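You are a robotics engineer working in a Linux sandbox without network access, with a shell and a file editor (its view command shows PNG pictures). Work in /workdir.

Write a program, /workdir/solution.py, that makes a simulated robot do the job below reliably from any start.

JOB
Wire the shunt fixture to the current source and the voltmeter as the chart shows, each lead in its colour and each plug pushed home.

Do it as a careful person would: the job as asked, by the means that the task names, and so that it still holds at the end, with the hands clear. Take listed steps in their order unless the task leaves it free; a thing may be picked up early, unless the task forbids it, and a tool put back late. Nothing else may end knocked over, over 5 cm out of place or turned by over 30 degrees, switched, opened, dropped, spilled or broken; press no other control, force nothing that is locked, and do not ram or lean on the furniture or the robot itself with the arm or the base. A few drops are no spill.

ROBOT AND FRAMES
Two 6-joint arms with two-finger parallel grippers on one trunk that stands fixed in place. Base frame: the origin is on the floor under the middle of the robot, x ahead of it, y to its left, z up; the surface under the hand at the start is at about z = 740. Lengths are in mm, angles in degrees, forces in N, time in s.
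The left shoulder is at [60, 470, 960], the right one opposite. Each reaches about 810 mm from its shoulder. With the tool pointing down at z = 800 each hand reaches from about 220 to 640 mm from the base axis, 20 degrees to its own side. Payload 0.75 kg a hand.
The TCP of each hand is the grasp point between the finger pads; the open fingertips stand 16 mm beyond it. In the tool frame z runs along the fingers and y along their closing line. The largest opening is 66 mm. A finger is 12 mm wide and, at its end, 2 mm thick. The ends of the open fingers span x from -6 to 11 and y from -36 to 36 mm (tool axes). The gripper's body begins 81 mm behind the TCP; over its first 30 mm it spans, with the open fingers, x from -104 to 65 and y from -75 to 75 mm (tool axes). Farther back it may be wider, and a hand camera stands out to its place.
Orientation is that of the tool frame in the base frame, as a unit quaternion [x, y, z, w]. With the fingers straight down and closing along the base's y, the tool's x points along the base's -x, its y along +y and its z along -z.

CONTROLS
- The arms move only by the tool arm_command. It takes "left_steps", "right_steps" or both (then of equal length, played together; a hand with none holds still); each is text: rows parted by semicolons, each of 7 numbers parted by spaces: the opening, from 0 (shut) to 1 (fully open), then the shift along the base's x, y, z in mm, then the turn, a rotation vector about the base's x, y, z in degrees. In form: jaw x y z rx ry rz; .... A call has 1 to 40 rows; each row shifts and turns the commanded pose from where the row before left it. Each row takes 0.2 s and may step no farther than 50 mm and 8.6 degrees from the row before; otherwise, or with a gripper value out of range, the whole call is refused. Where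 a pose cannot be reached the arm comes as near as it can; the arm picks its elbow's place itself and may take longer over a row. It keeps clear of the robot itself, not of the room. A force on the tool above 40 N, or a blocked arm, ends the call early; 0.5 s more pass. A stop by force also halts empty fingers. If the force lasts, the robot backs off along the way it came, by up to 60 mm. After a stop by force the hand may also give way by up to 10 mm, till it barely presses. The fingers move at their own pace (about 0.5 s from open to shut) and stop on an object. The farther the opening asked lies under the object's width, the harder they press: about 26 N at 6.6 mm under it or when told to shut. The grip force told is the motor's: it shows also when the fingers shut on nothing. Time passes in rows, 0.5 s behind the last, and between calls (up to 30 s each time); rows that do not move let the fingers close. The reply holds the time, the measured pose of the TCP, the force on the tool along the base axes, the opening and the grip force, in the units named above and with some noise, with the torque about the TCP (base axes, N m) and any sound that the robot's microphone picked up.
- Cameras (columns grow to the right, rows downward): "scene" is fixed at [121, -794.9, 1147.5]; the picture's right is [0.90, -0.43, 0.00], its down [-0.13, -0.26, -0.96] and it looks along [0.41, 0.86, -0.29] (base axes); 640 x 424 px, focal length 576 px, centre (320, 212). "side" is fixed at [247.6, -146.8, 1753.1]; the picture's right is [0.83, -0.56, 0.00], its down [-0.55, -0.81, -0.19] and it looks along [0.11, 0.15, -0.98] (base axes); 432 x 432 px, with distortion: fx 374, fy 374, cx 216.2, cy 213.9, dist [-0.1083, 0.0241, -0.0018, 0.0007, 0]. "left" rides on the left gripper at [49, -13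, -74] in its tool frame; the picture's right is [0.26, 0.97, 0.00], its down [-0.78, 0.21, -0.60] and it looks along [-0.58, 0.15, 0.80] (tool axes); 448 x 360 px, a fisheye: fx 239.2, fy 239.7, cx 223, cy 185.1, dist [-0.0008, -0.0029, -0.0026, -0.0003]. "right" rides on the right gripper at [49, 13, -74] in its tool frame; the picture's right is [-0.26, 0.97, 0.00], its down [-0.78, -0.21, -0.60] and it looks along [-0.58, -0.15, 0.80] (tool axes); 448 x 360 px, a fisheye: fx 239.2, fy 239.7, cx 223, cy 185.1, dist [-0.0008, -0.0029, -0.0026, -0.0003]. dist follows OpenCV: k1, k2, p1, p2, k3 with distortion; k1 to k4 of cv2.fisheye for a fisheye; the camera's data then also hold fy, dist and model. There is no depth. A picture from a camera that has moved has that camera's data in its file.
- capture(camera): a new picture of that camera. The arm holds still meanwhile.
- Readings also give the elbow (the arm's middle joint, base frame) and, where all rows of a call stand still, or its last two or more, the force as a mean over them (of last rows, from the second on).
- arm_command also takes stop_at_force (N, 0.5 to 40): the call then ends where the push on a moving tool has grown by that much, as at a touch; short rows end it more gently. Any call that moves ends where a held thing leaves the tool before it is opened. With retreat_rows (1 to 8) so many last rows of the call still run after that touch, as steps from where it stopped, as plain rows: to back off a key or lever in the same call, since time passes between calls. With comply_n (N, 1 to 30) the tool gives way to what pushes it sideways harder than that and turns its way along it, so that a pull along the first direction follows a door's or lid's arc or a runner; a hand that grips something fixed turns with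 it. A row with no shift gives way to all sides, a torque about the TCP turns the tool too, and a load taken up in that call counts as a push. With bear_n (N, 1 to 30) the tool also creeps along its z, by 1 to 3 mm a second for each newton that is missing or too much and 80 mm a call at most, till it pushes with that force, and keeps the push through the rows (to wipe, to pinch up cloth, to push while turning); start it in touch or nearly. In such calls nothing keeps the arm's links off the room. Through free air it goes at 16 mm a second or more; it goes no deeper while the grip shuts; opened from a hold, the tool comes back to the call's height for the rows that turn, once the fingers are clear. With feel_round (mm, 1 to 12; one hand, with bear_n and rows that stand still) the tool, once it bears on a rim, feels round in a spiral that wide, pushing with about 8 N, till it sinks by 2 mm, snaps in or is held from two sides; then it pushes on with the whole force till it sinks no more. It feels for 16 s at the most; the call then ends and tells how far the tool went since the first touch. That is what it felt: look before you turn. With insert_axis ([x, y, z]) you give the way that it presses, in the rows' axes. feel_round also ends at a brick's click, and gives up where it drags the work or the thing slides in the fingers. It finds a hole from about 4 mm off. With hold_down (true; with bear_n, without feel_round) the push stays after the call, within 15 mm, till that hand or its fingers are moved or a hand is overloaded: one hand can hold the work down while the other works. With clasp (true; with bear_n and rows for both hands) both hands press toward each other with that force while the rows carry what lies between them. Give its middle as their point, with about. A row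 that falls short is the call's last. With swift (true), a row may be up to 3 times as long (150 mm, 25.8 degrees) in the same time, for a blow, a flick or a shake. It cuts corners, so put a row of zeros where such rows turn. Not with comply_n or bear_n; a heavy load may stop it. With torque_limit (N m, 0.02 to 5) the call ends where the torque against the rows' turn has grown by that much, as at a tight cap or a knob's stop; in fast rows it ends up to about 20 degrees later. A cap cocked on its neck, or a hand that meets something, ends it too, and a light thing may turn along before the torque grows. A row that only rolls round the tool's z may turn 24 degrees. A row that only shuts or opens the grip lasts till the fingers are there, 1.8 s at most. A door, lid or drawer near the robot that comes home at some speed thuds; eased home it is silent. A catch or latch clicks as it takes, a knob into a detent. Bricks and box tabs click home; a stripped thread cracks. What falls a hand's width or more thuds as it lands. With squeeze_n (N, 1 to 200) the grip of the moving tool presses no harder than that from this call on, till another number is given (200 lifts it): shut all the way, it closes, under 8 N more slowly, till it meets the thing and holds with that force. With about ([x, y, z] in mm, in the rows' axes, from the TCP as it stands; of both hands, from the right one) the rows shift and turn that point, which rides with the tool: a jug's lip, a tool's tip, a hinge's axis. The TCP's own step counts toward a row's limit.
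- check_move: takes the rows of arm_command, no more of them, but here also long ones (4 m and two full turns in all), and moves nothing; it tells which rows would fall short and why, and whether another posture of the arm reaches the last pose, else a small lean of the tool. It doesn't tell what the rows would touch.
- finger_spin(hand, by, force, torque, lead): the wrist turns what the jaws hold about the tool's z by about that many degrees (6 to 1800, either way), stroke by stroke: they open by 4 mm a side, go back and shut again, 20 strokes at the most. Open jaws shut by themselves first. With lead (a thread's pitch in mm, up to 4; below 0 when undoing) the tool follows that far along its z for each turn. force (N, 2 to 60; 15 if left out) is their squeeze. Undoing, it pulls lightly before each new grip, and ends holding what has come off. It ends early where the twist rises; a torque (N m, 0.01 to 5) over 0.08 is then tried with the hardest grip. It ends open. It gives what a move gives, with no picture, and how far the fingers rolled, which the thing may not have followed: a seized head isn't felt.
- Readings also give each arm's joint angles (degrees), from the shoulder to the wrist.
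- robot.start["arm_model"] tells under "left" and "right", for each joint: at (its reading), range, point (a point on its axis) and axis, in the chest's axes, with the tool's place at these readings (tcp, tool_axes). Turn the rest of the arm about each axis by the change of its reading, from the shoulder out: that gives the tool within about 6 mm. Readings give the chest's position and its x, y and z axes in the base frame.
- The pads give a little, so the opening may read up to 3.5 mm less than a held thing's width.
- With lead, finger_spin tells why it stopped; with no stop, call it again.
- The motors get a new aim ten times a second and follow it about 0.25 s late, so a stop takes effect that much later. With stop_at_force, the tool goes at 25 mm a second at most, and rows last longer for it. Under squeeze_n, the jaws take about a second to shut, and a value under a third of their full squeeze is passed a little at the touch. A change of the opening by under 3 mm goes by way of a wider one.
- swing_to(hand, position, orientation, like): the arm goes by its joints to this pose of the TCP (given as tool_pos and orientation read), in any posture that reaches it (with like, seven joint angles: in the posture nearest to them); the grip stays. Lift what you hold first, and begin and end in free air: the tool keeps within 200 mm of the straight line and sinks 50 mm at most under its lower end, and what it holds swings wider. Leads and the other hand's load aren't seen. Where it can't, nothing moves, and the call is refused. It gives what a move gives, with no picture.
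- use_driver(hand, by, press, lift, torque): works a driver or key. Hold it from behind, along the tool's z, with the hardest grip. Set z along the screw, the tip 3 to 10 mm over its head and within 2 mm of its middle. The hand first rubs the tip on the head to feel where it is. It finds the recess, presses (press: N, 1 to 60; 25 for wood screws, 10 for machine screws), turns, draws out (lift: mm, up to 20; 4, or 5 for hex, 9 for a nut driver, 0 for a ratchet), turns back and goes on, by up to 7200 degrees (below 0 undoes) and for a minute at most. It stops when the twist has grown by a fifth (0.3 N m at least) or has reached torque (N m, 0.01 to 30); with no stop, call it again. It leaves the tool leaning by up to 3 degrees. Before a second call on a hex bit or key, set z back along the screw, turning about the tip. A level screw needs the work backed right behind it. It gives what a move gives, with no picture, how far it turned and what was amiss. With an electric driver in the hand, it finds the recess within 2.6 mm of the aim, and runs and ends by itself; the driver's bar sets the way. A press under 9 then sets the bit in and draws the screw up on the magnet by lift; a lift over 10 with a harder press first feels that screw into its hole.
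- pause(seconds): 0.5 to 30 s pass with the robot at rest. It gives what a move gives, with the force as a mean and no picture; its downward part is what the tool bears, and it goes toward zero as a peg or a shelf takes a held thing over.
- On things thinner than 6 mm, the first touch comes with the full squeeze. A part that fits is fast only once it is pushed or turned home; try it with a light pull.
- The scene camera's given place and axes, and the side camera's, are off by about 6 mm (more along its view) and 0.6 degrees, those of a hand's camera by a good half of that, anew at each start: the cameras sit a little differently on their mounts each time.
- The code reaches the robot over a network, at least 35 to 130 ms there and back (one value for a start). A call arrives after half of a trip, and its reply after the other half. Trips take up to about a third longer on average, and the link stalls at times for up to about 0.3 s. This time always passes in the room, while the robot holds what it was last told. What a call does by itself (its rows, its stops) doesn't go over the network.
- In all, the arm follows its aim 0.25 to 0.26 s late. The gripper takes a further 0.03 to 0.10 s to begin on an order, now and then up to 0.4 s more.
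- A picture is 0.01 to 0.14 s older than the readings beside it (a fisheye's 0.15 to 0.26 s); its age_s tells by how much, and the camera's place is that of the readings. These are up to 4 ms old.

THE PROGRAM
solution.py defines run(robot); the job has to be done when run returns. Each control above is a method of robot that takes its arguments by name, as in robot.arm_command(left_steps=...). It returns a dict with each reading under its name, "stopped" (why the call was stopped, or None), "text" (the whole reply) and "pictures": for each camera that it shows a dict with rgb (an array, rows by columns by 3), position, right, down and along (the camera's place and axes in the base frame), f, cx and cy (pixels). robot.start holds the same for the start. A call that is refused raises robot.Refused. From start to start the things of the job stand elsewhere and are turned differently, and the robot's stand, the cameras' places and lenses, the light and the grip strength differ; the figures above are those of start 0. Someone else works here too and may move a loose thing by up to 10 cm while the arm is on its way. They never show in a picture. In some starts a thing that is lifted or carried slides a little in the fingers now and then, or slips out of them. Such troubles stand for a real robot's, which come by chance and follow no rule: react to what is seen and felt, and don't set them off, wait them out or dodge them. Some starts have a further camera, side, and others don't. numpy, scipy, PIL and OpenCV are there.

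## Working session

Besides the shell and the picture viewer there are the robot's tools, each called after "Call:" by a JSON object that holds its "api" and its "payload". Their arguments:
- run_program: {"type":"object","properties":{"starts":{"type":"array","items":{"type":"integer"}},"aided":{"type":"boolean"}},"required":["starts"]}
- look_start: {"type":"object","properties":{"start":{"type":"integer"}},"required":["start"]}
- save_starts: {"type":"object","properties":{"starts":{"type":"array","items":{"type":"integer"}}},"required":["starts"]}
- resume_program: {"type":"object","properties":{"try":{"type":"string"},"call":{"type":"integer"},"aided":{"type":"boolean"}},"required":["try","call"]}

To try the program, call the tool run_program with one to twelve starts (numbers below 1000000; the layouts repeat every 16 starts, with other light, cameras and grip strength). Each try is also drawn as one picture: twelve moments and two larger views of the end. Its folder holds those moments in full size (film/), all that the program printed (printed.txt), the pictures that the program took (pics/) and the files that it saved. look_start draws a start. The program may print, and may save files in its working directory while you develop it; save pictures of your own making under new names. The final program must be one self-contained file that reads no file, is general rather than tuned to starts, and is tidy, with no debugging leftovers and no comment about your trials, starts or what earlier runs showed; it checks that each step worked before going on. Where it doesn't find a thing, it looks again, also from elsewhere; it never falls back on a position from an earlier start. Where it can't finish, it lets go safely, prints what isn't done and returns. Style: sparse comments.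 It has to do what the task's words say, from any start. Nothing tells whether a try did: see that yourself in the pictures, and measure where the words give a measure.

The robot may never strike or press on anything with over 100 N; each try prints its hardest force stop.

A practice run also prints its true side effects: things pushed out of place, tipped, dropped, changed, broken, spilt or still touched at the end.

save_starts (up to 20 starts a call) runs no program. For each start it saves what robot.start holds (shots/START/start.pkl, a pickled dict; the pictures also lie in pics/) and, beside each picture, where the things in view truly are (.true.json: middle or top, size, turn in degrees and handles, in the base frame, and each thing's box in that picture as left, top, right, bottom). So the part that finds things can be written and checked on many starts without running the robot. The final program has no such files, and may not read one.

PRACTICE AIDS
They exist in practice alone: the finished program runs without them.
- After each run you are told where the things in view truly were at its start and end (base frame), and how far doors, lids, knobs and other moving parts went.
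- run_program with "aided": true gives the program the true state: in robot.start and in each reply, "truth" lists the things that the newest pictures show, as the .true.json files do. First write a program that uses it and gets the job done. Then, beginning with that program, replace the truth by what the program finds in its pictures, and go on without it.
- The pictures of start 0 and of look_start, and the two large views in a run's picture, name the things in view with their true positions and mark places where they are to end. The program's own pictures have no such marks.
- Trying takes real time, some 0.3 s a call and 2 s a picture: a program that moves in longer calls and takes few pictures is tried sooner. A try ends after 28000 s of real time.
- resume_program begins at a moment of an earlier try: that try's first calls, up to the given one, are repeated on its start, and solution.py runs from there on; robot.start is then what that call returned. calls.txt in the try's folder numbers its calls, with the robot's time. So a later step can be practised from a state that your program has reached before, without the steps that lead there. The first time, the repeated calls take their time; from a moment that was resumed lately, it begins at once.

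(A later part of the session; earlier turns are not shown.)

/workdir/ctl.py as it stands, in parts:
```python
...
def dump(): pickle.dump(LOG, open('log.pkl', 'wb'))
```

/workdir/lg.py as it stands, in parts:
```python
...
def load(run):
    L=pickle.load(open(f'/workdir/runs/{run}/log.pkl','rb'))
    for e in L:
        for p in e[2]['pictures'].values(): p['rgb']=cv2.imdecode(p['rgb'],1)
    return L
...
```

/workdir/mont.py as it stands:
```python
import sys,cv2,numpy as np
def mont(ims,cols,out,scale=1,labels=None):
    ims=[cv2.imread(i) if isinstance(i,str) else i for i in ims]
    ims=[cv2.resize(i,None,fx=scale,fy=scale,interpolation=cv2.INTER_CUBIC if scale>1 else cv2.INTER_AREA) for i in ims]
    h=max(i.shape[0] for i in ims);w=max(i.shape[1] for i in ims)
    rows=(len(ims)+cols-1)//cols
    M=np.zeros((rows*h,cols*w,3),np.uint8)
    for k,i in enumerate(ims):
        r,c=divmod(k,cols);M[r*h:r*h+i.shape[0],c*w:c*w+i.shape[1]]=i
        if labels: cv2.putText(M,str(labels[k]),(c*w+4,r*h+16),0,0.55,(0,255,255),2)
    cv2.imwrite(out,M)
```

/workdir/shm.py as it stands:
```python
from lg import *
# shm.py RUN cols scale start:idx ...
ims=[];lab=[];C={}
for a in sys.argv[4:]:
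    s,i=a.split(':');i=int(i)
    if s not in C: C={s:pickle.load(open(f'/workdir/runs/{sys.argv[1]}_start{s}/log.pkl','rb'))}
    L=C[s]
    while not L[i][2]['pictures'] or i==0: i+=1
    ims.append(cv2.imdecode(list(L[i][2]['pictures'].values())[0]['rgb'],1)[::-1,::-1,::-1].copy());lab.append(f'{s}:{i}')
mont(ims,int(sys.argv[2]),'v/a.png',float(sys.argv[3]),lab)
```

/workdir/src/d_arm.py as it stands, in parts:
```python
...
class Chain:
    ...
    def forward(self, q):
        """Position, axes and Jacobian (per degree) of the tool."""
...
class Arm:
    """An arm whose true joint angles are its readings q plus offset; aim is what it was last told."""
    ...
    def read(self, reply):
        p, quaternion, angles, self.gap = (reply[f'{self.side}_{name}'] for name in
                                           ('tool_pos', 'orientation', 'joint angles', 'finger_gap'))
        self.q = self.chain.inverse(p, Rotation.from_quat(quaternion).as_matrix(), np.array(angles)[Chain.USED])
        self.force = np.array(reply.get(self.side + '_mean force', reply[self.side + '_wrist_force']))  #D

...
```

View /workdir/v/a.png

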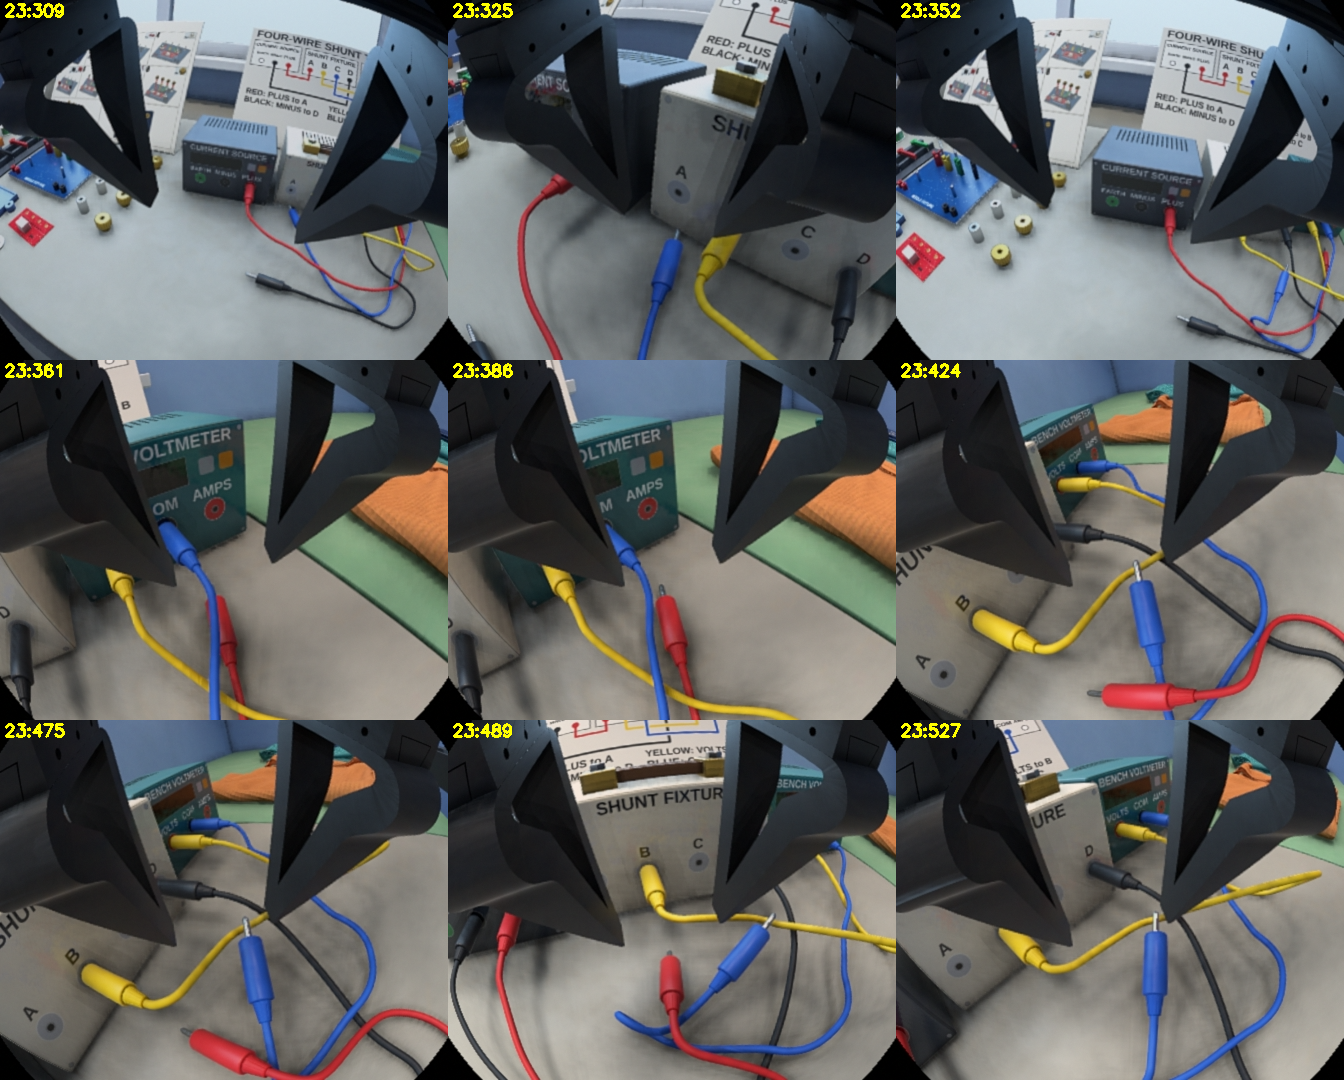

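```bash
cd /workdir && cat tr.py; python3 tr.py 012_start23 blue 330 660 | cut -c1-150 | head -30; python3 tr.py 012_start23 red 380 660 | cut -c1-150 | head -30; awk '$1>=425' runs/012_start23/out.txt | grep -E 'SETBACK|hover|held|lay|grasp|grip|down' | cut -c1-200
```

```text
import pickle,sys,numpy as np
run,col,a,b=sys.argv[1],sys.argv[2],int(sys.argv[3]),int(sys.argv[4])
L=pickle.load(open(f'runs/{run}/log.pkl','rb'));last=None
for i in range(a,b):
    n,kw,o=L[i];T=sorted(([int(v) for v in t['centre']]+[int(t['yaw']+90)] for t in o.get('truth') or [] if t['name']==col+' banana plug'),key=lambda t:t[1])
    s=[k[:-6] for k in kw if k.endswith('_steps')]
    if s and (last is None or len(T)!=len(last) or (T and np.abs(np.subtract(T,last)).max()>4)):
        print(i,s[0][0],np.round(o[s[0]+'_tool_pos']).astype(int),np.round(o[s[0]+'_wrist_force']).astype(int),o[s[0]+'_finger_gap'],*T);last=T
330 l [418  17 771] [ 1 -4  2] 15.0 [515, -171, 776, 0] [472, 33, 746, 20]
335 l [433   8 816] [ 2 -3 -6] 2.7 [515, -171, 776, 0] [474, 31, 794, 27]
336 l [388   9 817] [  8 -14  -4] 2.7 [515, -171, 776, 0] [432, 27, 799, 21]
337 l [358 -23 816] [ 6 -8 -4] 2.7 [515, -171, 776, 0] [404, -30, 796, -19]
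338 l [359 -25 787] [ 1 -1  3] 2.7 [515, -171, 776, 0] [405, -33, 775, 159]
339 l [359 -25 772] [-4  8  3] 2.7 [515, -171, 776, 0] [405, -34, 764, 164]
340 l [362 -26 761] [-1  1  3] 2.7 [515, -171, 776, 0] [406, -36, 754, 171]
342 l [363 -27 762] [ 0 -1  1] 18.9 [515, -171, 776, 0] [404, -46, 764, 155]
365 r [ 460 -167  777] [-6 -5  4] 0.1 [515, -171, 775, 1] [409, -48, 765, 153]
367 r [ 470 -171  761] [-7 -6 12] 22.5 [515, -170, 774, 0] [412, -47, 767, 146]
371 r [ 471 -170  781] [ 1  1 -6] 22.8 [515, -171, 775, 1] [409, -44, 765, 141]
395 r [ 458 -170  814] [ 0  0 -6] 10.9 [515, -171, 776, 1] [415, -42, 777, 148]
396 r [ 422 -171  815] [ 7  7 -5] 10.9 [515, -171, 776, 1] [412, -38, 773, 137]
397 r [377  43 806] [-1 -3  2] 10.9 [515, -171, 776, 0] [424, -33, 767, 110]
403 r [392   8 770] [-5 -9  3] 10.9 [515, -171, 776, 0] [422, -34, 764, 118]
406 r [394   9 761] [4 6 1] 19.0 [515, -171, 776, 0] [421, -29, 760, 122]
407 r [393   9 780] [ 3  3 -6] 19.1 [515, -171, 776, 0] [420, -30, 762, 116]
590 r [406  47 759] [ -8 -11   6] 19.1 [515, -171, 776, 0] [413, -33, 767, 116]
592 r [406  47 759] [4 6 3] 10.6 [515, -171, 776, 0] [418, -37, 766, 114]
380 l [320 145 925] [-4  5  0] 65.8 [465, -173, 746, -27] [470, 107, 776, 4]
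395 r [ 458 -170  814] [ 0  0 -6] 10.9 [468, -175, 802, -28] [470, 107, 776, 4]
396 r [ 422 -171  815] [ 7  7 -5] 10.9 [431, -175, 804, -28] [470, 108, 776, 4]
397 r [377  43 806] [-1 -3  2] 10.9 [389, 48, 797, -1] [470, 108, 776, 4]
400 r [377  44 812] [ 2  3 -6] 10.9 [388, 48, 802, -1] [470, 108, 776, 4]
401 r [390   8 816] [ -7 -12   1] 10.9 [401, 10, 804, 0] [470, 108, 776, 4]
402 r [391   7 784] [1 0 3] 10.9 [401, 9, 773, -1] [470, 108, 776, 4]
403 r [392   8 770] [-5 -9  3] 10.9 [403, 10, 759, -1] [470, 108, 776, 4]
404 r [394   9 762] [2 4 8] 10.9 [404, 11, 751, -1] [470, 108, 776, 4]
406 r [394   9 761] [4 6 1] 19.0 [414, 12, 750, 15] [470, 108, 776, 4]
446 l [419 145 816] [ 6 -7 -4] 10.8 [419, 11, 750, 7] [470, 108, 776, 4]
453 l [440 142 790] [-6  6  2] 10.8 [423, 11, 750, 1] [470, 108, 776, 4]
493 r [418  11 775] [-5 -6  4] 0.1 [429, 10, 748, -7] [470, 108, 776, 4]
498 r [418   7 759] [ 9 14 -3] 11.1 [424, 8, 750, -4] [470, 108, 776, 4]
499 r [415  10 812] [ 2  2 -6] 11.1 [420, 10, 804, -4] [470, 108, 776, 4]
500 r [378  42 811] [ 7 12 -4] 11.1 [384, 46, 804, 6] [470, 108, 776, 4]
503 r [358  42 815] [ 0 -3  2] 11.1 [364, 46, 807, 21] [470, 108, 776, 4]
504 r [353  39 782] [-1 -2  2] 11.1 [358, 42, 773, 22] [470, 108, 776, 4]
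505 r [356  43 772] [-4 -9  2] 11.1 [361, 46, 764, 21] [470, 108, 776, 4]
506 r [354  41 758] [0 0 7] 11.1 [360, 44, 750, 21] [470, 108, 776, 4]
508 r [354  41 758] [-1 -4  2] 19.1 [386, 45, 750, 0] [470, 108, 776, 4]
548 r [373  41 772] [ -6 -12   2] 0.2 [391, 46, 749, -2] [470, 108, 776, 4]
549 r [374  41 772] [ -5 -12   2] 22.6 [394, 52, 748, -8] [470, 108, 776, 4]
550 r [378  52 764] [-4 -6  8] 23.1 [397, 56, 748, 208] [470, 108, 776, 4]
551 r [379  48 759] [ 3 10 11] 22.8 [401, 47, 750, -6] [470, 108, 776, 4]
553 r [379  48 759] [-2 -6  1] 5.1 [403, 47, 750, 2] [470, 108, 776, 4]
593 r [407  48 814] [ 1  2 -5] 10.6 [406, 51, 805, 3] [470, 108, 776, 4]
594 r [382  46 814] [ 7 12 -3] 10.6 [381, 50, 804, 3] [470, 108, 776, 4]
595 r [337 -98 822] [ 4  8 -5] 10.6 [335, -96, 811, 11] [470, 108, 776, 4]
596 r [ 334 -104  781] [-1 -3  3] 10.6 [333, -102, 771, 12] [470, 108, 776, 4]
437 hover [421.34 156.   745.92  49.38  -2.04] (4.0, 0.0) [[422.11, 156.05, 746.36, 52.14, -0.87, 0.82]]
437 grasp cost 0.00 back 4 roll 0.0 room 11.4 11.4
443 down [-1.56 -0.33  0.32] 22.9
445 grip [-1.75 -0.23  0.42] 10.8
448 held [  4.    0.  -11.8   0.    0. ] 0.0
448 held fresh [  6.54   0.11 -12.7    0.19   0.42] 0.74
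450 held [  6.48   0.13 -12.66   0.15   0.6 ] 0.66
452 held [  6.57   0.12 -12.73   0.09   1.02] 0.38
452 held fresh [  6.57   0.01 -12.85  -0.13   0.35] 0.39
454 held [  6.56   0.12 -12.78   0.05   0.64] 0.32
475 hover [433.44 -26.07 746.99 -52.53   3.4 ] (4.0, 8.0) []
475 SETBACK the blue plug is not where it was
489 hover [423.95  11.67 745.47   0.72  -3.03] (4.0, 0.0) [[428.27, 14.32, 744.97, -9.88, -11.92, 0.86]]
489 grasp cost 0.00 back 4 roll 2.0 room 11.4 11.4
495 down [-1.1   0.65  0.82] 23.6
497 grip [-0.49  0.76  0.72] 11.1
501 held [  4.     0.   -12.28   0.     0.  ] 0.0
501 held fresh [  9.21  -0.6  -10.65  -1.25 -15.46] 0.7
501 SETBACK the red plug cannot be brought to A in this grasp
506 lay [362.    48.   745.93  15.     0.  ] 0.0 [-0.64 -0.88  0.86] 11.1
527 hover [432.35 -17.13 746.98 -34.19   0.57] (4.0, 4.0) [[432.09, -42.99, 746.0, -62.38, -2.36, 0.45]]
529 hover [432.09 -42.99 746.   -62.38  -2.36] (4.0, 6.0) []
529 SETBACK the blue plug is not where it was
544 hover [387.15  45.92 745.23  -0.94  -5.4 ] (4.0, 2.0) [[389.09, 47.95, 744.93, -6.51, -7.83, 0.75]]
544 grasp cost 0.25 back 8 roll 4.0 room 11.4 11.4
551 down [-3.61  4.68  0.8 ] 22.8
553 grip [-4.21  4.18  0.68] 5.1
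553 SETBACK the fingers did not close on the lead alone
570 hover [433.52 -16.79 746.77 -34.75   0.45] (4.0, 4.0) []
570 SETBACK the blue plug is not where it was
584 hover [401.46  52.62 745.2  -10.28  -6.53] (4.0, 10.0) [[403.82, 50.75, 745.54, -7.86, -14.24, 0.97]]
584 grasp cost 0.26 back -4 roll 10.0 room 11.4 7.4
590 down [-3.72  1.26  0.22] 19.1
592 grip [-2.91  2.05 -0.06] 10.6
593 SETBACK the red plug cannot be brought to A in this grasp
598 lay [330.   -96.   745.93   0.     0.  ] 0.0 [0.5  3.6  4.24] 10.6
618 hover [427.73 -23.26 745.91 -38.8   -2.04] (4.0, 2.0) []
618 SETBACK the blue plug is not where it was
632 hover [356.75 -92.06 745.32 -60.41   0.91] (4.0, 0.0) []
632 SETBACK the red plug is not where it was
645 hover [426.24 -23.44 746.29 -41.49  -0.59] (4.0, 4.0) [[427.37, -52.46, 745.86, -66.5, -2.4, 0.43]]
647 hover [427.37 -52.46 745.86 -66.5   -2.4 ] (4.0, 4.0) []
647 SETBACK the blue plug is not where it was
660 hover [355.95 -92.75 745.37 -59.19   1.19] (4.0, 0.0) [[350.89, -102.07, 744.76, -24.14, -5.13, 0.47]]
662 hover [ 350.89 -102.07  744.76  -24.14   -5.13] (4.0, 0.0) [[357.75, -99.98, 746.2, -48.32, -1.79, 0.46]]
664 hover [357.75 -99.98 746.2  -48.32  -1.79] (4.0, 0.0) [[355.98, -101.49, 746.09, -30.82, -0.06, 0.47]]
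664 grasp cost 0.12 back -4 roll 0.0 room 11.4 11.4
671 down [-0.2   3.18  0.81] 23.1
673 grip [-1.9   0.77  0.79] 0.0
673 SETBACK the fingers did not close on the lead alone
689 hover [417.53 -20.63 746.06 -49.71   0.39] (4.0, 6.0) [[419.23, -45.76, 746.32, -68.73, 0.8, 0.44]]
691 hover [419.23 -45.76 746.32 -68.73   0.8 ] (4.0, 6.0) [[414.53, -42.2, 747.15, -71.52, -0.19, 0.45]]
691 grasp cost 0.23 back 4 roll 8.0 room 11.4 7.4
697 down [0.51 2.17 0.01] 18.9
699 grip [2.62 3.68 1.82] 8.4
699 SETBACK the fingers did not close on the lead alone
716 hover [381.68 -86.27 745.07 -55.85  -0.51] (4.0, 0.0) [[380.06, -96.46, 746.29, -17.75, -1.89, 0.61]]
718 hover [380.06 -96.46 746.29 -17.75  -1.89] (4.0, 0.0) [[377.96, -90.58, 745.47, -37.97, -5.34, 0.51]]
720 hover [377.96 -90.58 745.47 -37.97  -5.34] (4.0, 0.0) [[383.32, -95.89, 746.7, -26.48, -0.43, 0.46]]
720 grasp cost 0.56 back 4 roll 0.0 room 7.4 11.4
726 down [-0.41  1.05  1.1 ] 19.0
728 grip [-0.2   0.65  1.1 ] 0.1
728 SETBACK the fingers did not close on the lead alone
744 hover [434.38 -30.05 746.6  -81.04  -0.82] (4.0, 6.0) []
744 SETBACK the blue plug is not where it was
757 hover [401.23 -74.05 744.95 -56.08   0.17] (4.0, 0.0) []
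757 SETBACK the red plug is not where it was
769 hover [434.35 -30.13 746.31 -81.92  -1.16] (4.0, 6.0) []
769 SETBACK the blue plug is not where it was
```

```bash
cd /workdir && cat mk_ds.py t34.py lg.py ed.py build.py; sed -n 1,400p runs/012_start23/out.txt | awk '$1>=380 && $1<=400' | grep held
```

```text
from rp import *
import os
DS=[]
for run in sys.argv[2:]:
    L,B,out=setup(run)
    lines=[l.split() for l in out.splitlines() if l[:1].isdigit()]
    kind={}
    for w in lines:
        i=int(w[0])
        if w[1]=='hover': kind[i]='hover'
        elif w[1]=='check': kind[i]='check '+w[2]
        elif w[1]=='sight': kind.setdefault(i,'survey')
    sights={}
    for m in re.finditer(r'^(\d+) sight (\D+) (\S+) (\S+) \[(.*?)\] (\S+)',out,re.M): sights[int(m[1])]=m
    for i in sorted(kind):
        c=cam(L,B,i);B.wired=wired_at(out,i)
        if i in sights and float(sights[i][4])>.8:
            m=sights[i];b=[b for b in B.boxes if b.title==m[2]][0];b.origin=b.origin+np.array(m[5].split(),float);b.yaw+=float(m[6])
        T=[t for t in L[i][2].get('truth') or [] if 'banana' in t['name']]
        c.rgb=cv2.imencode('.png',(c.rgb*255).round().astype(np.uint8))[1];c.clear=np.packbits(c.clear)
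        hv=re.search(r'^%d hover \[(.*?)\]'%i,out,re.M)
        DS.append(dict(run=run,i=i,kind=kind[i],cam=c.__dict__,T=T,wired=set(B.wired),boxes=[(b.origin,b.yaw) for b in B.boxes],plug=np.array(hv[1].split(),float) if hv else None))
pickle.dump(DS,open(sys.argv[1],'wb'));print(len(DS))
from rp import *
from multiprocessing import Pool
cv2.setNumThreads(1)
DS=[d for f in sys.argv[1:] for d in pickle.load(open(f,'rb')) if not d['kind'].startswith('check') and len(d['wired'])<8]
seen=set();D2=[]
for d in DS:   # drop repeats of the same state
    key=(d['run'],d['kind'],tuple(np.round(d['cam']['p']/25)),tuple(sorted((t['name'],*np.round(np.array(t['centre'])/6)) for t in d['T'])))
    if key not in seen and (d['kind']=='hover' or len(d['wired'])>=2): seen.add(key);D2.append(d)
def one(d):
    B,c=restore(d);out=[]
    tm=TableMap(B.tabletop(c),*((d['plug'][:2].round(),(90,90)) if d['kind']=='hover' else ((380,0),(160,350))))
    for col in CHART:
        if all(n in d['wired'] for n in CHART[col]): continue
        T=[t for t in d['T'] if t['name'].startswith(col) and t['centre'][2]<768]
        for x,q in tm.plugs(col):
            m=[t for t in T if np.linalg.norm(t['centre'][:2]-x[:2])<15 and abs((t['yaw']-x[3])%180-90)<25]
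            if m: T.remove(m[0])
            out.append(('TP' if m else 'FP',d['kind'],col,q,d['run'],d['i'],x[[0,1,3]].round()))
        for t in T:
            cell=(np.array(t['centre'][:2])-tm.corner[:2]).astype(int)
            if np.all(cell>20) and np.all(cell<np.array(tm.seen.shape)-20) and tm.seen[cell[0]-15:cell[0]+15,cell[1]-15:cell[1]+15].mean()>.9:
                out.append(('MISS',d['kind'],col,0,d['run'],d['i'],np.r_[t['centre'],t['yaw']]))
    return out
t0=time.time();R=sum(Pool(2).map(one,D2,4),[]);print(len(D2),time.time()-t0)
for kind in('survey','hover'):
    for k in('TP','FP','MISS'):
        q=np.array([r[3] for r in R if r[:2]==(k,kind)]);print(kind,k,len(q),np.histogram(q,[0,.35,.4,.5,.6,.7,.8,1.5])[0])
print([(r[4][9:],r[5],r[2][:3],round(r[3],2),r[6].tolist()) for r in sorted(R,key=lambda r:-r[3]) if r[0]=='FP'][:14])
print([(r[1][0],r[4][9:],r[5],r[2][:3],r[6].tolist()) for r in R if r[0]=='MISS'][:30])
import pickle,glob,sys,time
exec(''.join(open(f).read() for f in sorted(glob.glob('/workdir/src/[a-y]*.py'))))
from mont import mont
from types import SimpleNamespace as NS
np.set_printoptions(precision=2, suppress=True, linewidth=220, legacy='1.25')
def load(run):
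    L=pickle.load(open(f'/workdir/runs/{run}/log.pkl','rb'))
    for e in L:
        for p in e[2]['pictures'].values(): p['rgb']=cv2.imdecode(p['rgb'],1)
    return L
def joints(L,s):
    a=Arm(NS(start=L[0][2]),s);p,R=a.pose;out=[];qa=a.q
    for i,(n,kw,o) in enumerate(L):
        if n=='arm_command' and s+'_steps' in kw:
            rows=np.array([r.split() for r in kw[s+'_steps'].split(';')],float)
            for r in rows: p=p+r[1:4];R=turn(r[4:])@R
            q0=a.q;a.read(o);qa0=qa;qa=a.chain.inverse(p,R,a.q);out.append((i,a.q,a.q-q0,qa-a.q,qa-qa0))
    return out
def say(*a): pass
def truth(*a): return ''
def compare(*a): return ''
def sub(f,a,b):
    f='/workdir/src/'+f;s=open(f).read(); assert s.count(a)==1,(f,s.count(a),a); open(f,'w').write(s.replace(a,b))
def between(f,a,b,new):
    f='/workdir/src/'+f;s=open(f).read(); assert s.count(a)==1,(f,s.count(a),a); i=s.index(a); j=s.index(b,i+len(a)) if b else len(s); open(f,'w').write(s[:i]+new+s[j:])
import sys,glob,re
final='final' in sys.argv
s=''.join(open(f).read() for f in sorted(glob.glob('/workdir/src/*.py')) if not(final and 'z_dev' in f))
if final: s=''.join(l for l in s.splitlines(True) if not l.rstrip().endswith('#D'))
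open('/workdir/solution.py','w').write(s);compile(s,'solution.py','exec');print(len(s.splitlines()),'lines')
398 held [  8.    0.  -11.8   0.    0. ] 0.0
398 held fresh [ 12.08   0.   -12.65   0.57   4.65] 0.77
```

```bash
cd /workdir && awk '$1>=290 && $1<=346' runs/012_start9/out.txt | grep -v -E ' sight ' | cut -c1-200; python3 shm.py 012 3 1.0 9:291 9:333 9:346 20:309 20:322 20:372
```

```text
290 loose blu(397,117,65 q0.72) yel(410,-176,13 q0.98) yel(422,-223,13 q0.96)
290 plan C(ll 7.4) B(rr 3.4) VOLTS(rr 0.1)
290 ===== C [397.01 116.55 745.78  64.97  -0.75] left left
293 hover [397.01 116.55 745.78  64.97  -0.75] (4.0, 0.0) [[395.44, 118.32, 745.21, 58.43, -10.23, 0.82]]
293 grasp cost 0.30 back -4 roll 0.0 room 11.4 11.4
297 over [-1.47 -0.97 -0.28]
299 down [-0.59 -1.51  1.3 ] 23.3
301 grip [-1.57 -0.77  1.58] 11.0
303 MOVE miss [ 51.85  57.16 -18.68]
304 SETBACK the left arm was stopped: stopped in row 3 (left hand): the arm was blocked; the commanded pose is now the measured one
305 MOVE miss [10.4  10.53 -5.9 ]
308 MOVE miss [17.5  24.17 -9.49]
310 MOVE miss [ 9.34  9.76 -5.47]
316 lay [400.91  39.23 793.51   5.91   0.  ] 0.0 [ 0.07 -2.43  3.64] 10.9
320 MOVE miss [-17.33 -15.82   1.53]
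332 loose blu(403,36,39 q0.78) yel(422,-222,10 q0.91) yel(412,-175,13 q0.83)
332 plan C(rr 5.6) B(rr 4.4) VOLTS(rr 0.1)
332 ===== C [402.53  35.61 745.54  38.71  -2.07] right right
336 hover [402.53  35.61 745.54  38.71  -2.07] (4.0, 0.0) [[401.31, 31.91, 746.04, 41.18, -1.52, 0.71]]
336 grasp cost 1.16 back 8 roll 0.0 room 7.4 11.4
340 over [ 0.06 -1.17 -2.29]
342 down [-0.36  1.05  0.55] 18.9
344 grip [-0.75  0.13  0.6 ] 11.1
344 slide out [-28.75 -25.15]
```

View /workdir/v/a.png

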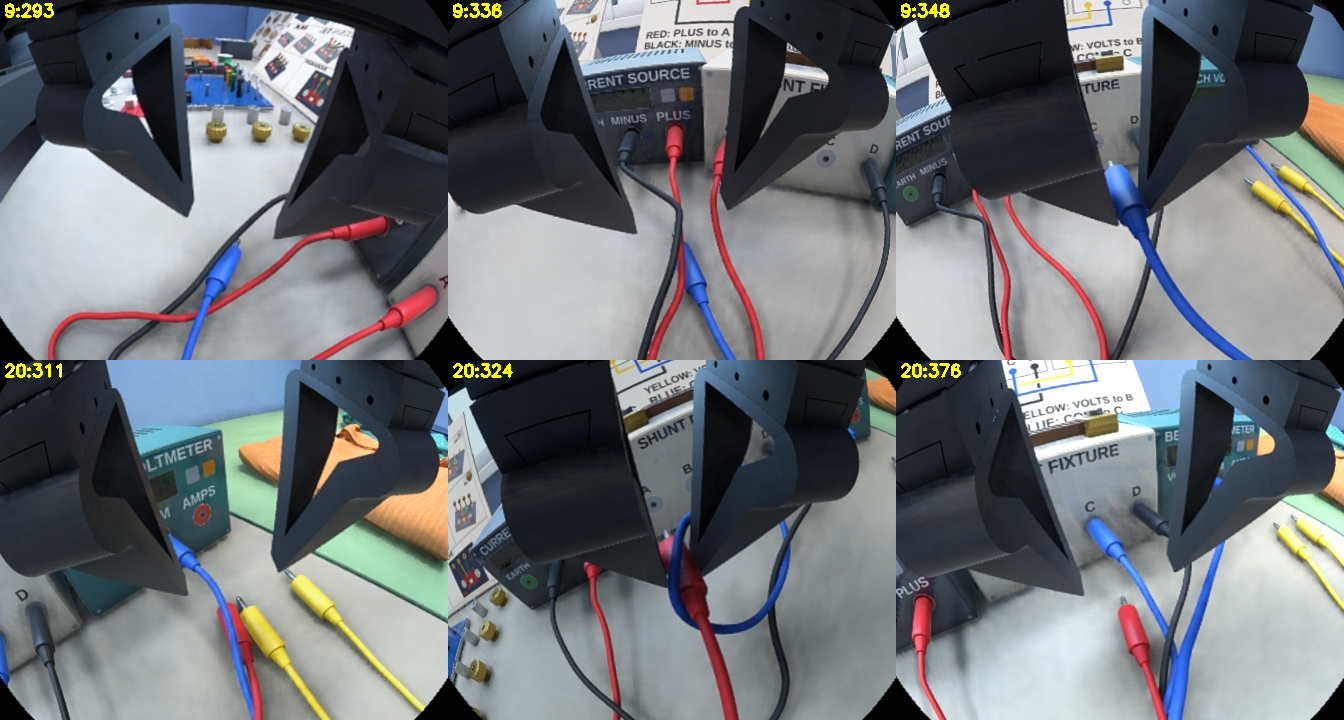

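```bash
cd /workdir && cat > t43.py <<'E'
from lg import *
import re
R=[]
for run in sys.argv[1:]:
    L=pickle.load(open(f'runs/{run}/log.pkl','rb'))
    for p in L[0][2]['pictures'].values(): p['rgb']=cv2.imdecode(p['rgb'],1)
    for s in('left','right'):
        a=Arm(NS(start=L[0][2]),s)
        for i,(n,kw,o) in enumerate(L):
            if n=='arm_command' and s+'_steps' in kw:
                q0=a.q;a.read(o);p,_,J=a.chain.forward(a.q)
                F=np.array(o[s+'_wrist_force']);M=np.array(o[s+'_torque'])
                tau=np.degrees(J[:3].T@F)/1000+J[3:].T@M
                R.append((run,i,s,tau,a.q-q0,a.gap,p))
pickle.dump(R,open('tau.pkl','wb'))
for name,sel in (('free',lambda r:r[5]>35),('carry',lambda r:8<r[5]<13 and r[6][2]>795)):
    T=np.array([r[3] for r in R if sel(r)]);D=np.array([r[4] for r in R if sel(r)])
    print(name,len(T))
    for j in range(6):
        m=np.abs(D[:,j])>.5;t=T[m,j]*np.sign(D[m,j]);print(j,m.sum(),np.percentile(t,[0,1,10,50,90,99,100]))
E
python3 t43.py $(cd runs; ls -d 012_* 011_*); python3 - <<'E'
import pickle,numpy as np
np.set_printoptions(precision=2,suppress=True,linewidth=200)
R=pickle.load(open('/workdir/tau.pkl','rb'))
for r in R:
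    if (r[0]=='012_start9' and 300<=r[1]<=312) or (r[0]=='012_start20' and 319<=r[1]<=334): print(r[0][4:],r[1],r[3],r[4].round(1),r[6].round())
E
```

```text
free 2488
0 1783 [-2.76 -1.47 -0.93 -0.24  0.45  1.01  1.41]
1 2384 [-4.2  -2.67 -1.42 -0.1   0.94  1.83  2.63]
2 2336 [-4.82 -4.07 -3.32 -2.32 -0.59  1.29  4.06]
3 1936 [-0.57 -0.43 -0.26 -0.01  0.18  0.35  0.49]
4 2356 [-4.52 -3.09 -1.83 -0.02  2.14  3.19  3.81]
5 2136 [-0.16 -0.08 -0.04  0.02  0.06  0.09  0.13]
carry 396
0 187 [-6.38 -3.98 -1.   -0.4   0.53  1.    8.71]
1 374 [-5.9  -3.45 -2.95 -1.08  0.68  2.04  8.01]
2 364 [-11.8   -4.45  -3.36  -1.72  -0.27   2.93   3.93]
3 347 [-1.04 -0.61 -0.11  0.07  0.25  0.61  1.04]
4 373 [-3.76 -2.89 -1.54 -0.02  2.23  3.29  7.51]
5 369 [-0.28 -0.13 -0.07  0.02  0.07  0.12  0.16]
start20 319 [-0.17  0.21  0.59  0.05  0.39  0.01] [-0.1 -0.  -0.1  0.   0.  -0.1] [ 434. -226.  757.]
start20 320 [ 0.19  0.25 -3.08 -0.26 -1.79  0.05] [ 0.6 -1.   1.6 -0.1 -0.6  0.9] [ 427. -226.  759.]
start20 321 [-0.06  3.38  1.86  0.25 -0.17 -0.03] [-0.1 -6.9 -0.4  3.6  6.7 -4.7] [ 425. -225.  811.]
start20 322 [-4.48  2.03  6.06 -0.69  3.6   0.18] [ 10.5  11.2 -16.9  13.6 -12.4 -19.2] [416. -48. 797.]
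start20 323 [-6.38  4.99  4.03 -1.04  1.61  0.16] [ 2.6 -0.1 -1.3  0.6 -0.6 -1.8] [402. -24. 806.]
start20 325 [-3.55  1.93  5.5  -0.47  3.38  0.09] [-2.2  6.4 -6.5  1.3 -1.6 -5.7] [432. -14. 781.]
start20 327 [-2.8   2.66  5.93 -0.24  3.39  0.14] [-1.9  3.3 -6.4 -0.4  2.8 -0.5] [461. -14. 781.]
start20 329 [-2.05  2.3   5.72 -0.23  3.35  0.06] [-0.8  0.9 -1.6  0.6  0.2 -0.5] [470. -15. 780.]
start20 331 [-2.26  1.45 -1.77 -0.37 -1.32  0.1 ] [ 2.2 -3.1  6.2 -3.1 -2.7  5.1] [445. -16. 780.]
start20 332 [-3.89  2.19 -1.27 -0.61 -0.81  0.14] [ 4.2 -7.3 11.  -7.9 -2.5 11.3] [402. -26. 796.]
start20 333 [-4.08  1.54  1.67 -0.58  1.    0.06] [ 0.2 -0.   0.1 -0.   0.1  0.5] [400. -26. 796.]
start9 300 [ 0.47 -3.43 -4.18 -0.22 -1.62  0.05] [ 0.  -0.1  0.2 -0.  -0.2 -0.1] [398. 125. 756.]
start9 301 [ 0.92 -1.87 -2.28 -0.04 -0.88 -0.03] [-0.  -0.1  0.1  0.1  0.2 -0.2] [397. 126. 756.]
start9 302 [-0.2   3.07  0.91  0.04 -0.78  0.02] [-0.3 -5.5 -1.2  0.8  6.6 -2. ] [400. 127. 810.]
start9 303 [-9.67  4.65 10.42 -1.98  6.71  0.06] [  0.3   5.1  -6.1   5.4 -21.2 -50.6] [438.  38. 792.]
start9 304 [-0.47 -1.31 -1.56 -0.14 -0.59  0.08] [-0.9  0.3 -1.1 -0.3  0.4  0.6] [448.  42. 795.]
start9 305 [-2.91  1.23 -2.4  -0.77 -1.72  0.07] [ 2.8 -4.3  9.7 -2.7 -3.5  6.3] [411.  52. 789.]
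start9 306 [-4.03  2.77 -0.06 -1.11 -0.69 -0.06] [ 0.2 -0.6  0.5 -0.2 -0.6  0.4] [410.  50. 793.]
start9 307 [-6.    5.9   3.67 -1.16  0.95  0.1 ] [ 0.  -1.1 -1.   0.3  3.3 -0.6] [409.  53. 806.]
start9 308 [-8.71  8.01 11.8  -1.26  7.51  0.28] [ -0.6  12.4 -23.7  -0.1  17.  -11.3] [444.  30. 801.]
start9 309 [-0.26 -0.28 -0.65 -0.13 -0.47  0.03] [-1.2  0.2 -0.8 -0.1  0.8  0. ] [454.  38. 803.]
start9 310 [-2.28  1.59 -2.66 -0.74 -2.54  0.09] [ 3.6 -6.4 13.7 -2.2 -5.1  7. ] [408.  47. 798.]
start9 311 [-5.04  5.23  3.48 -1.08  0.92  0.06] [ 0.1 -0.  -0.8  0.1  0.6 -0. ] [409.  45. 802.]
start9 312 [-4.56  5.18  1.59 -1.18 -0.71  0.  ] [ 0.  -0.8  0.1  0.1  0.4  0.1] [409.  44. 809.]
```

```bash
cd /workdir && python3 t43.py $(cd runs; ls -d 012_* 011_* 010_* 009_*) >/dev/null; python3 - <<'E'
import pickle,numpy as np
np.set_printoptions(precision=1,suppress=True,linewidth=200)
R=pickle.load(open('/workdir/tau.pkl','rb'))
last=None
for r in R:
    if 1.2<r[5]<13 and r[6][2]>790 and abs(r[3][0])>1.35 and r[6][0]<445:
        if last and last[0]==r[0] and r[1]-last[1]<15: last=r;continue
        last=r;print(r[0],r[1],r[2][0],r[3],r[6].round(),r[5])
T=np.array([r[3] for r in R if 1.2<r[5]<13 and r[6][2]>790 and r[6][0]<445]);print(len(T),np.percentile(np.abs(T[:,0]),[50,80,90,95]))
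E
grep -h "MOVE miss" runs/01[12]_*/out.txt | wc -l;  grep "MOVE miss" runs/01[12]_*/out.txt | sed 's/runs.//;s/.out.txt//' | awk -F'[][]' '{split($2,a," "); if (a[1]*a[1]+a[2]*a[2]>100) print}' | head -30
```

```text
010_start2 53 l [-1.4  1.6  3.9 -0.1  3.  -0. ] [428. -14. 802.] 11.3
010_start4 113 r [ 1.5 -0.  -3.2  0.  -2.1 -0.1] [ 377. -224.  813.] 11.1
010_start5 396 l [-1.6 -1.3 -5.2 -1.  -2.6 -0. ] [375. 105. 811.] 10.9
010_start6 412 l [ 2.4  0.5 -3.9  0.3 -3.6  0. ] [404.  11. 815.] 11.2
010_start6 477 l [-3.2  1.5  3.4 -0.6  2.2 -0. ] [390.  48. 805.] 11.2
010_start7 389 r [-2.8  1.6  4.1 -0.5  3.3 -0. ] [407.  -1. 803.] 11.1
011_start0 134 r [ 1.5 -0.3 -3.9 -0.1 -3.5 -0. ] [419. -30. 818.] 11.2
011_start0 317 r [-1.9  0.5  2.3 -0.5  1.7 -0.2] [386.  40. 810.] 11.0
011_start3 125 l [ 2.1 -0.3 -3.7  0.2 -3.8  0. ] [404. -42. 817.] 11.0
011_start8 242 l [ 2.4 -0.2 -5.1  0.2 -3.   0.1] [364. 189. 829.] 2.8
012_start20 322 r [-4.5  2.   6.1 -0.7  3.6  0.2] [416. -48. 797.] 11.2
012_start9 303 l [-9.7  4.6 10.4 -2.   6.7  0.1] [438.  38. 792.] 11.1
666 [0.4 0.7 1.  1.5]
333
011_start0:317 MOVE miss [12.28 -8.79 -4.4 ]
011_start7:474 MOVE miss [ 9.16 -4.04  1.67]
011_start8:242 MOVE miss [ -5.39 -13.59  13.6 ]
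011_start8:252 MOVE miss [-2.92 11.51 -9.98]
012_start20:322 MOVE miss [ 26.51 -27.47 -11.46]
012_start20:348 MOVE miss [12.56 -6.08  1.12]
012_start20:351 MOVE miss [-11.32  10.95   4.98]
012_start9:303 MOVE miss [ 51.85  57.16 -18.68]
012_start9:305 MOVE miss [10.4  10.53 -5.9 ]
012_start9:308 MOVE miss [17.5  24.17 -9.49]
012_start9:310 MOVE miss [ 9.34  9.76 -5.47]
012_start9:320 MOVE miss [-17.33 -15.82   1.53]
```

```bash
cd /workdir && python3 mk_ds.py ds12.pkl $(cd runs; ls -d 012_* 011_*) && python3 - <<'E'
import pickle,numpy as np
DS=pickle.load(open('/workdir/ds12.pkl','rb'))+pickle.load(open('/workdir/ds10.pkl','rb'))
H=[d for d in DS if d['kind']=='hover'];print(len(H))
pickle.dump(H,open('/workdir/hov.pkl','wb'))
print(H[0]['T'][0])
for d in H:
    T=[t for t in d['T'] if np.linalg.norm(np.subtract(t['centre'][:2],d['plug'][:2]))<35 and 747<t['centre'][2]<772]
    if T: print(d['run'],d['i'],[(t['name'][:3],t['centre'],t['tilt']) for t in T])
E
```

```text
944
310
{'name': 'red banana plug', 'centre': [426.0, -59.0, 747.0], 'size': [12.0, 12.0, 56.0], 'yaw': 75.0, 'tilt': 93, 'foot_top_z': [738.0, 755.0]}
011_start10 323 [('bla', [384.0, -22.0, 748.0], 83)]
011_start10 507 [('red', [400.0, 38.0, 748.0], 83)]
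011_start11 269 [('bla', [416.0, -27.0, 748.0], 83)]
011_start13 129 [('blu', [349.0, 116.0, 748.0], 81)]
011_start6 148 [('blu', [448.0, 111.0, 750.0], 71)]
011_start6 172 [('blu', [456.0, 114.0, 749.0], 75)]
011_start8 255 [('blu', [403.0, 191.0, 750.0], 72)]
011_start8 257 [('blu', [403.0, 191.0, 750.0], 72)]
011_start8 320 [('red', [409.0, -174.0, 749.0], 79)]
011_start8 322 [('red', [409.0, -174.0, 749.0], 79)]
012_start14 307 [('red', [432.0, -204.0, 749.0], 79)]
012_start20 311 [('red', [428.0, -213.0, 748.0], 81)]
012_start20 376 [('red', [427.0, -66.0, 748.0], 81)]
012_start21 260 [('bla', [413.0, -64.0, 764.0], 107)]
012_start21 262 [('bla', [413.0, -64.0, 764.0], 107)]
012_start21 289 [('bla', [413.0, -64.0, 764.0], 107)]
012_start23 348 [('blu', [407.0, -48.0, 764.0], 102)]
012_start23 424 [('blu', [420.0, -30.0, 762.0], 111)]
012_start23 475 [('blu', [421.0, -30.0, 763.0], 109)]
012_start23 489 [('red', [426.0, 12.0, 750.0], 72)]
012_start23 527 [('blu', [420.0, -32.0, 765.0], 110)]
012_start23 529 [('blu', [420.0, -32.0, 765.0], 110)]
012_start23 544 [('red', [388.0, 45.0, 750.0], 72)]
012_start23 570 [('blu', [420.0, -32.0, 765.0], 110)]
012_start23 584 [('red', [402.0, 48.0, 750.0], 74)]
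012_start23 618 [('blu', [415.0, -38.0, 765.0], 109)]
012_start23 632 [('red', [352.0, -98.0, 755.0], 59)]
012_start23 645 [('blu', [415.0, -38.0, 765.0], 109)]
012_start23 647 [('blu', [415.0, -38.0, 765.0], 109)]
012_start23 660 [('red', [352.0, -98.0, 755.0], 59)]
012_start23 662 [('red', [352.0, -98.0, 755.0], 59)]
012_start23 664 [('red', [352.0, -98.0, 755.0], 59)]
012_start23 689 [('blu', [410.0, -34.0, 763.0], 107)]
012_start23 691 [('blu', [410.0, -34.0, 763.0], 107)]
012_start23 716 [('red', [376.0, -93.0, 755.0], 61)]
012_start23 718 [('red', [376.0, -93.0, 755.0], 61)]
012_start23 720 [('red', [376.0, -93.0, 755.0], 61)]
012_start23 744 [('blu', [422.0, -33.0, 762.0], 107)]
012_start23 757 [('red', [396.0, -81.0, 755.0], 60)]
012_start23 769 [('blu', [422.0, -33.0, 762.0], 107)]
012_start24 265 [('red', [387.0, 52.0, 749.0], 75)]
012_start24 458 [('blu', [433.0, 49.0, 750.0], 72)]
012_start9 293 [('blu', [399.0, 115.0, 749.0], 77)]
010_start2 103 [('blu', [403.0, 42.0, 748.0], 95)]
010_start4 302 [('yel', [407.0, -243.0, 748.0], 81)]
010_start6 435 [('red', [418.0, 37.0, 758.0], 78)]
010_start7 340 [('bla', [350.0, 112.0, 748.0], 84)]
```

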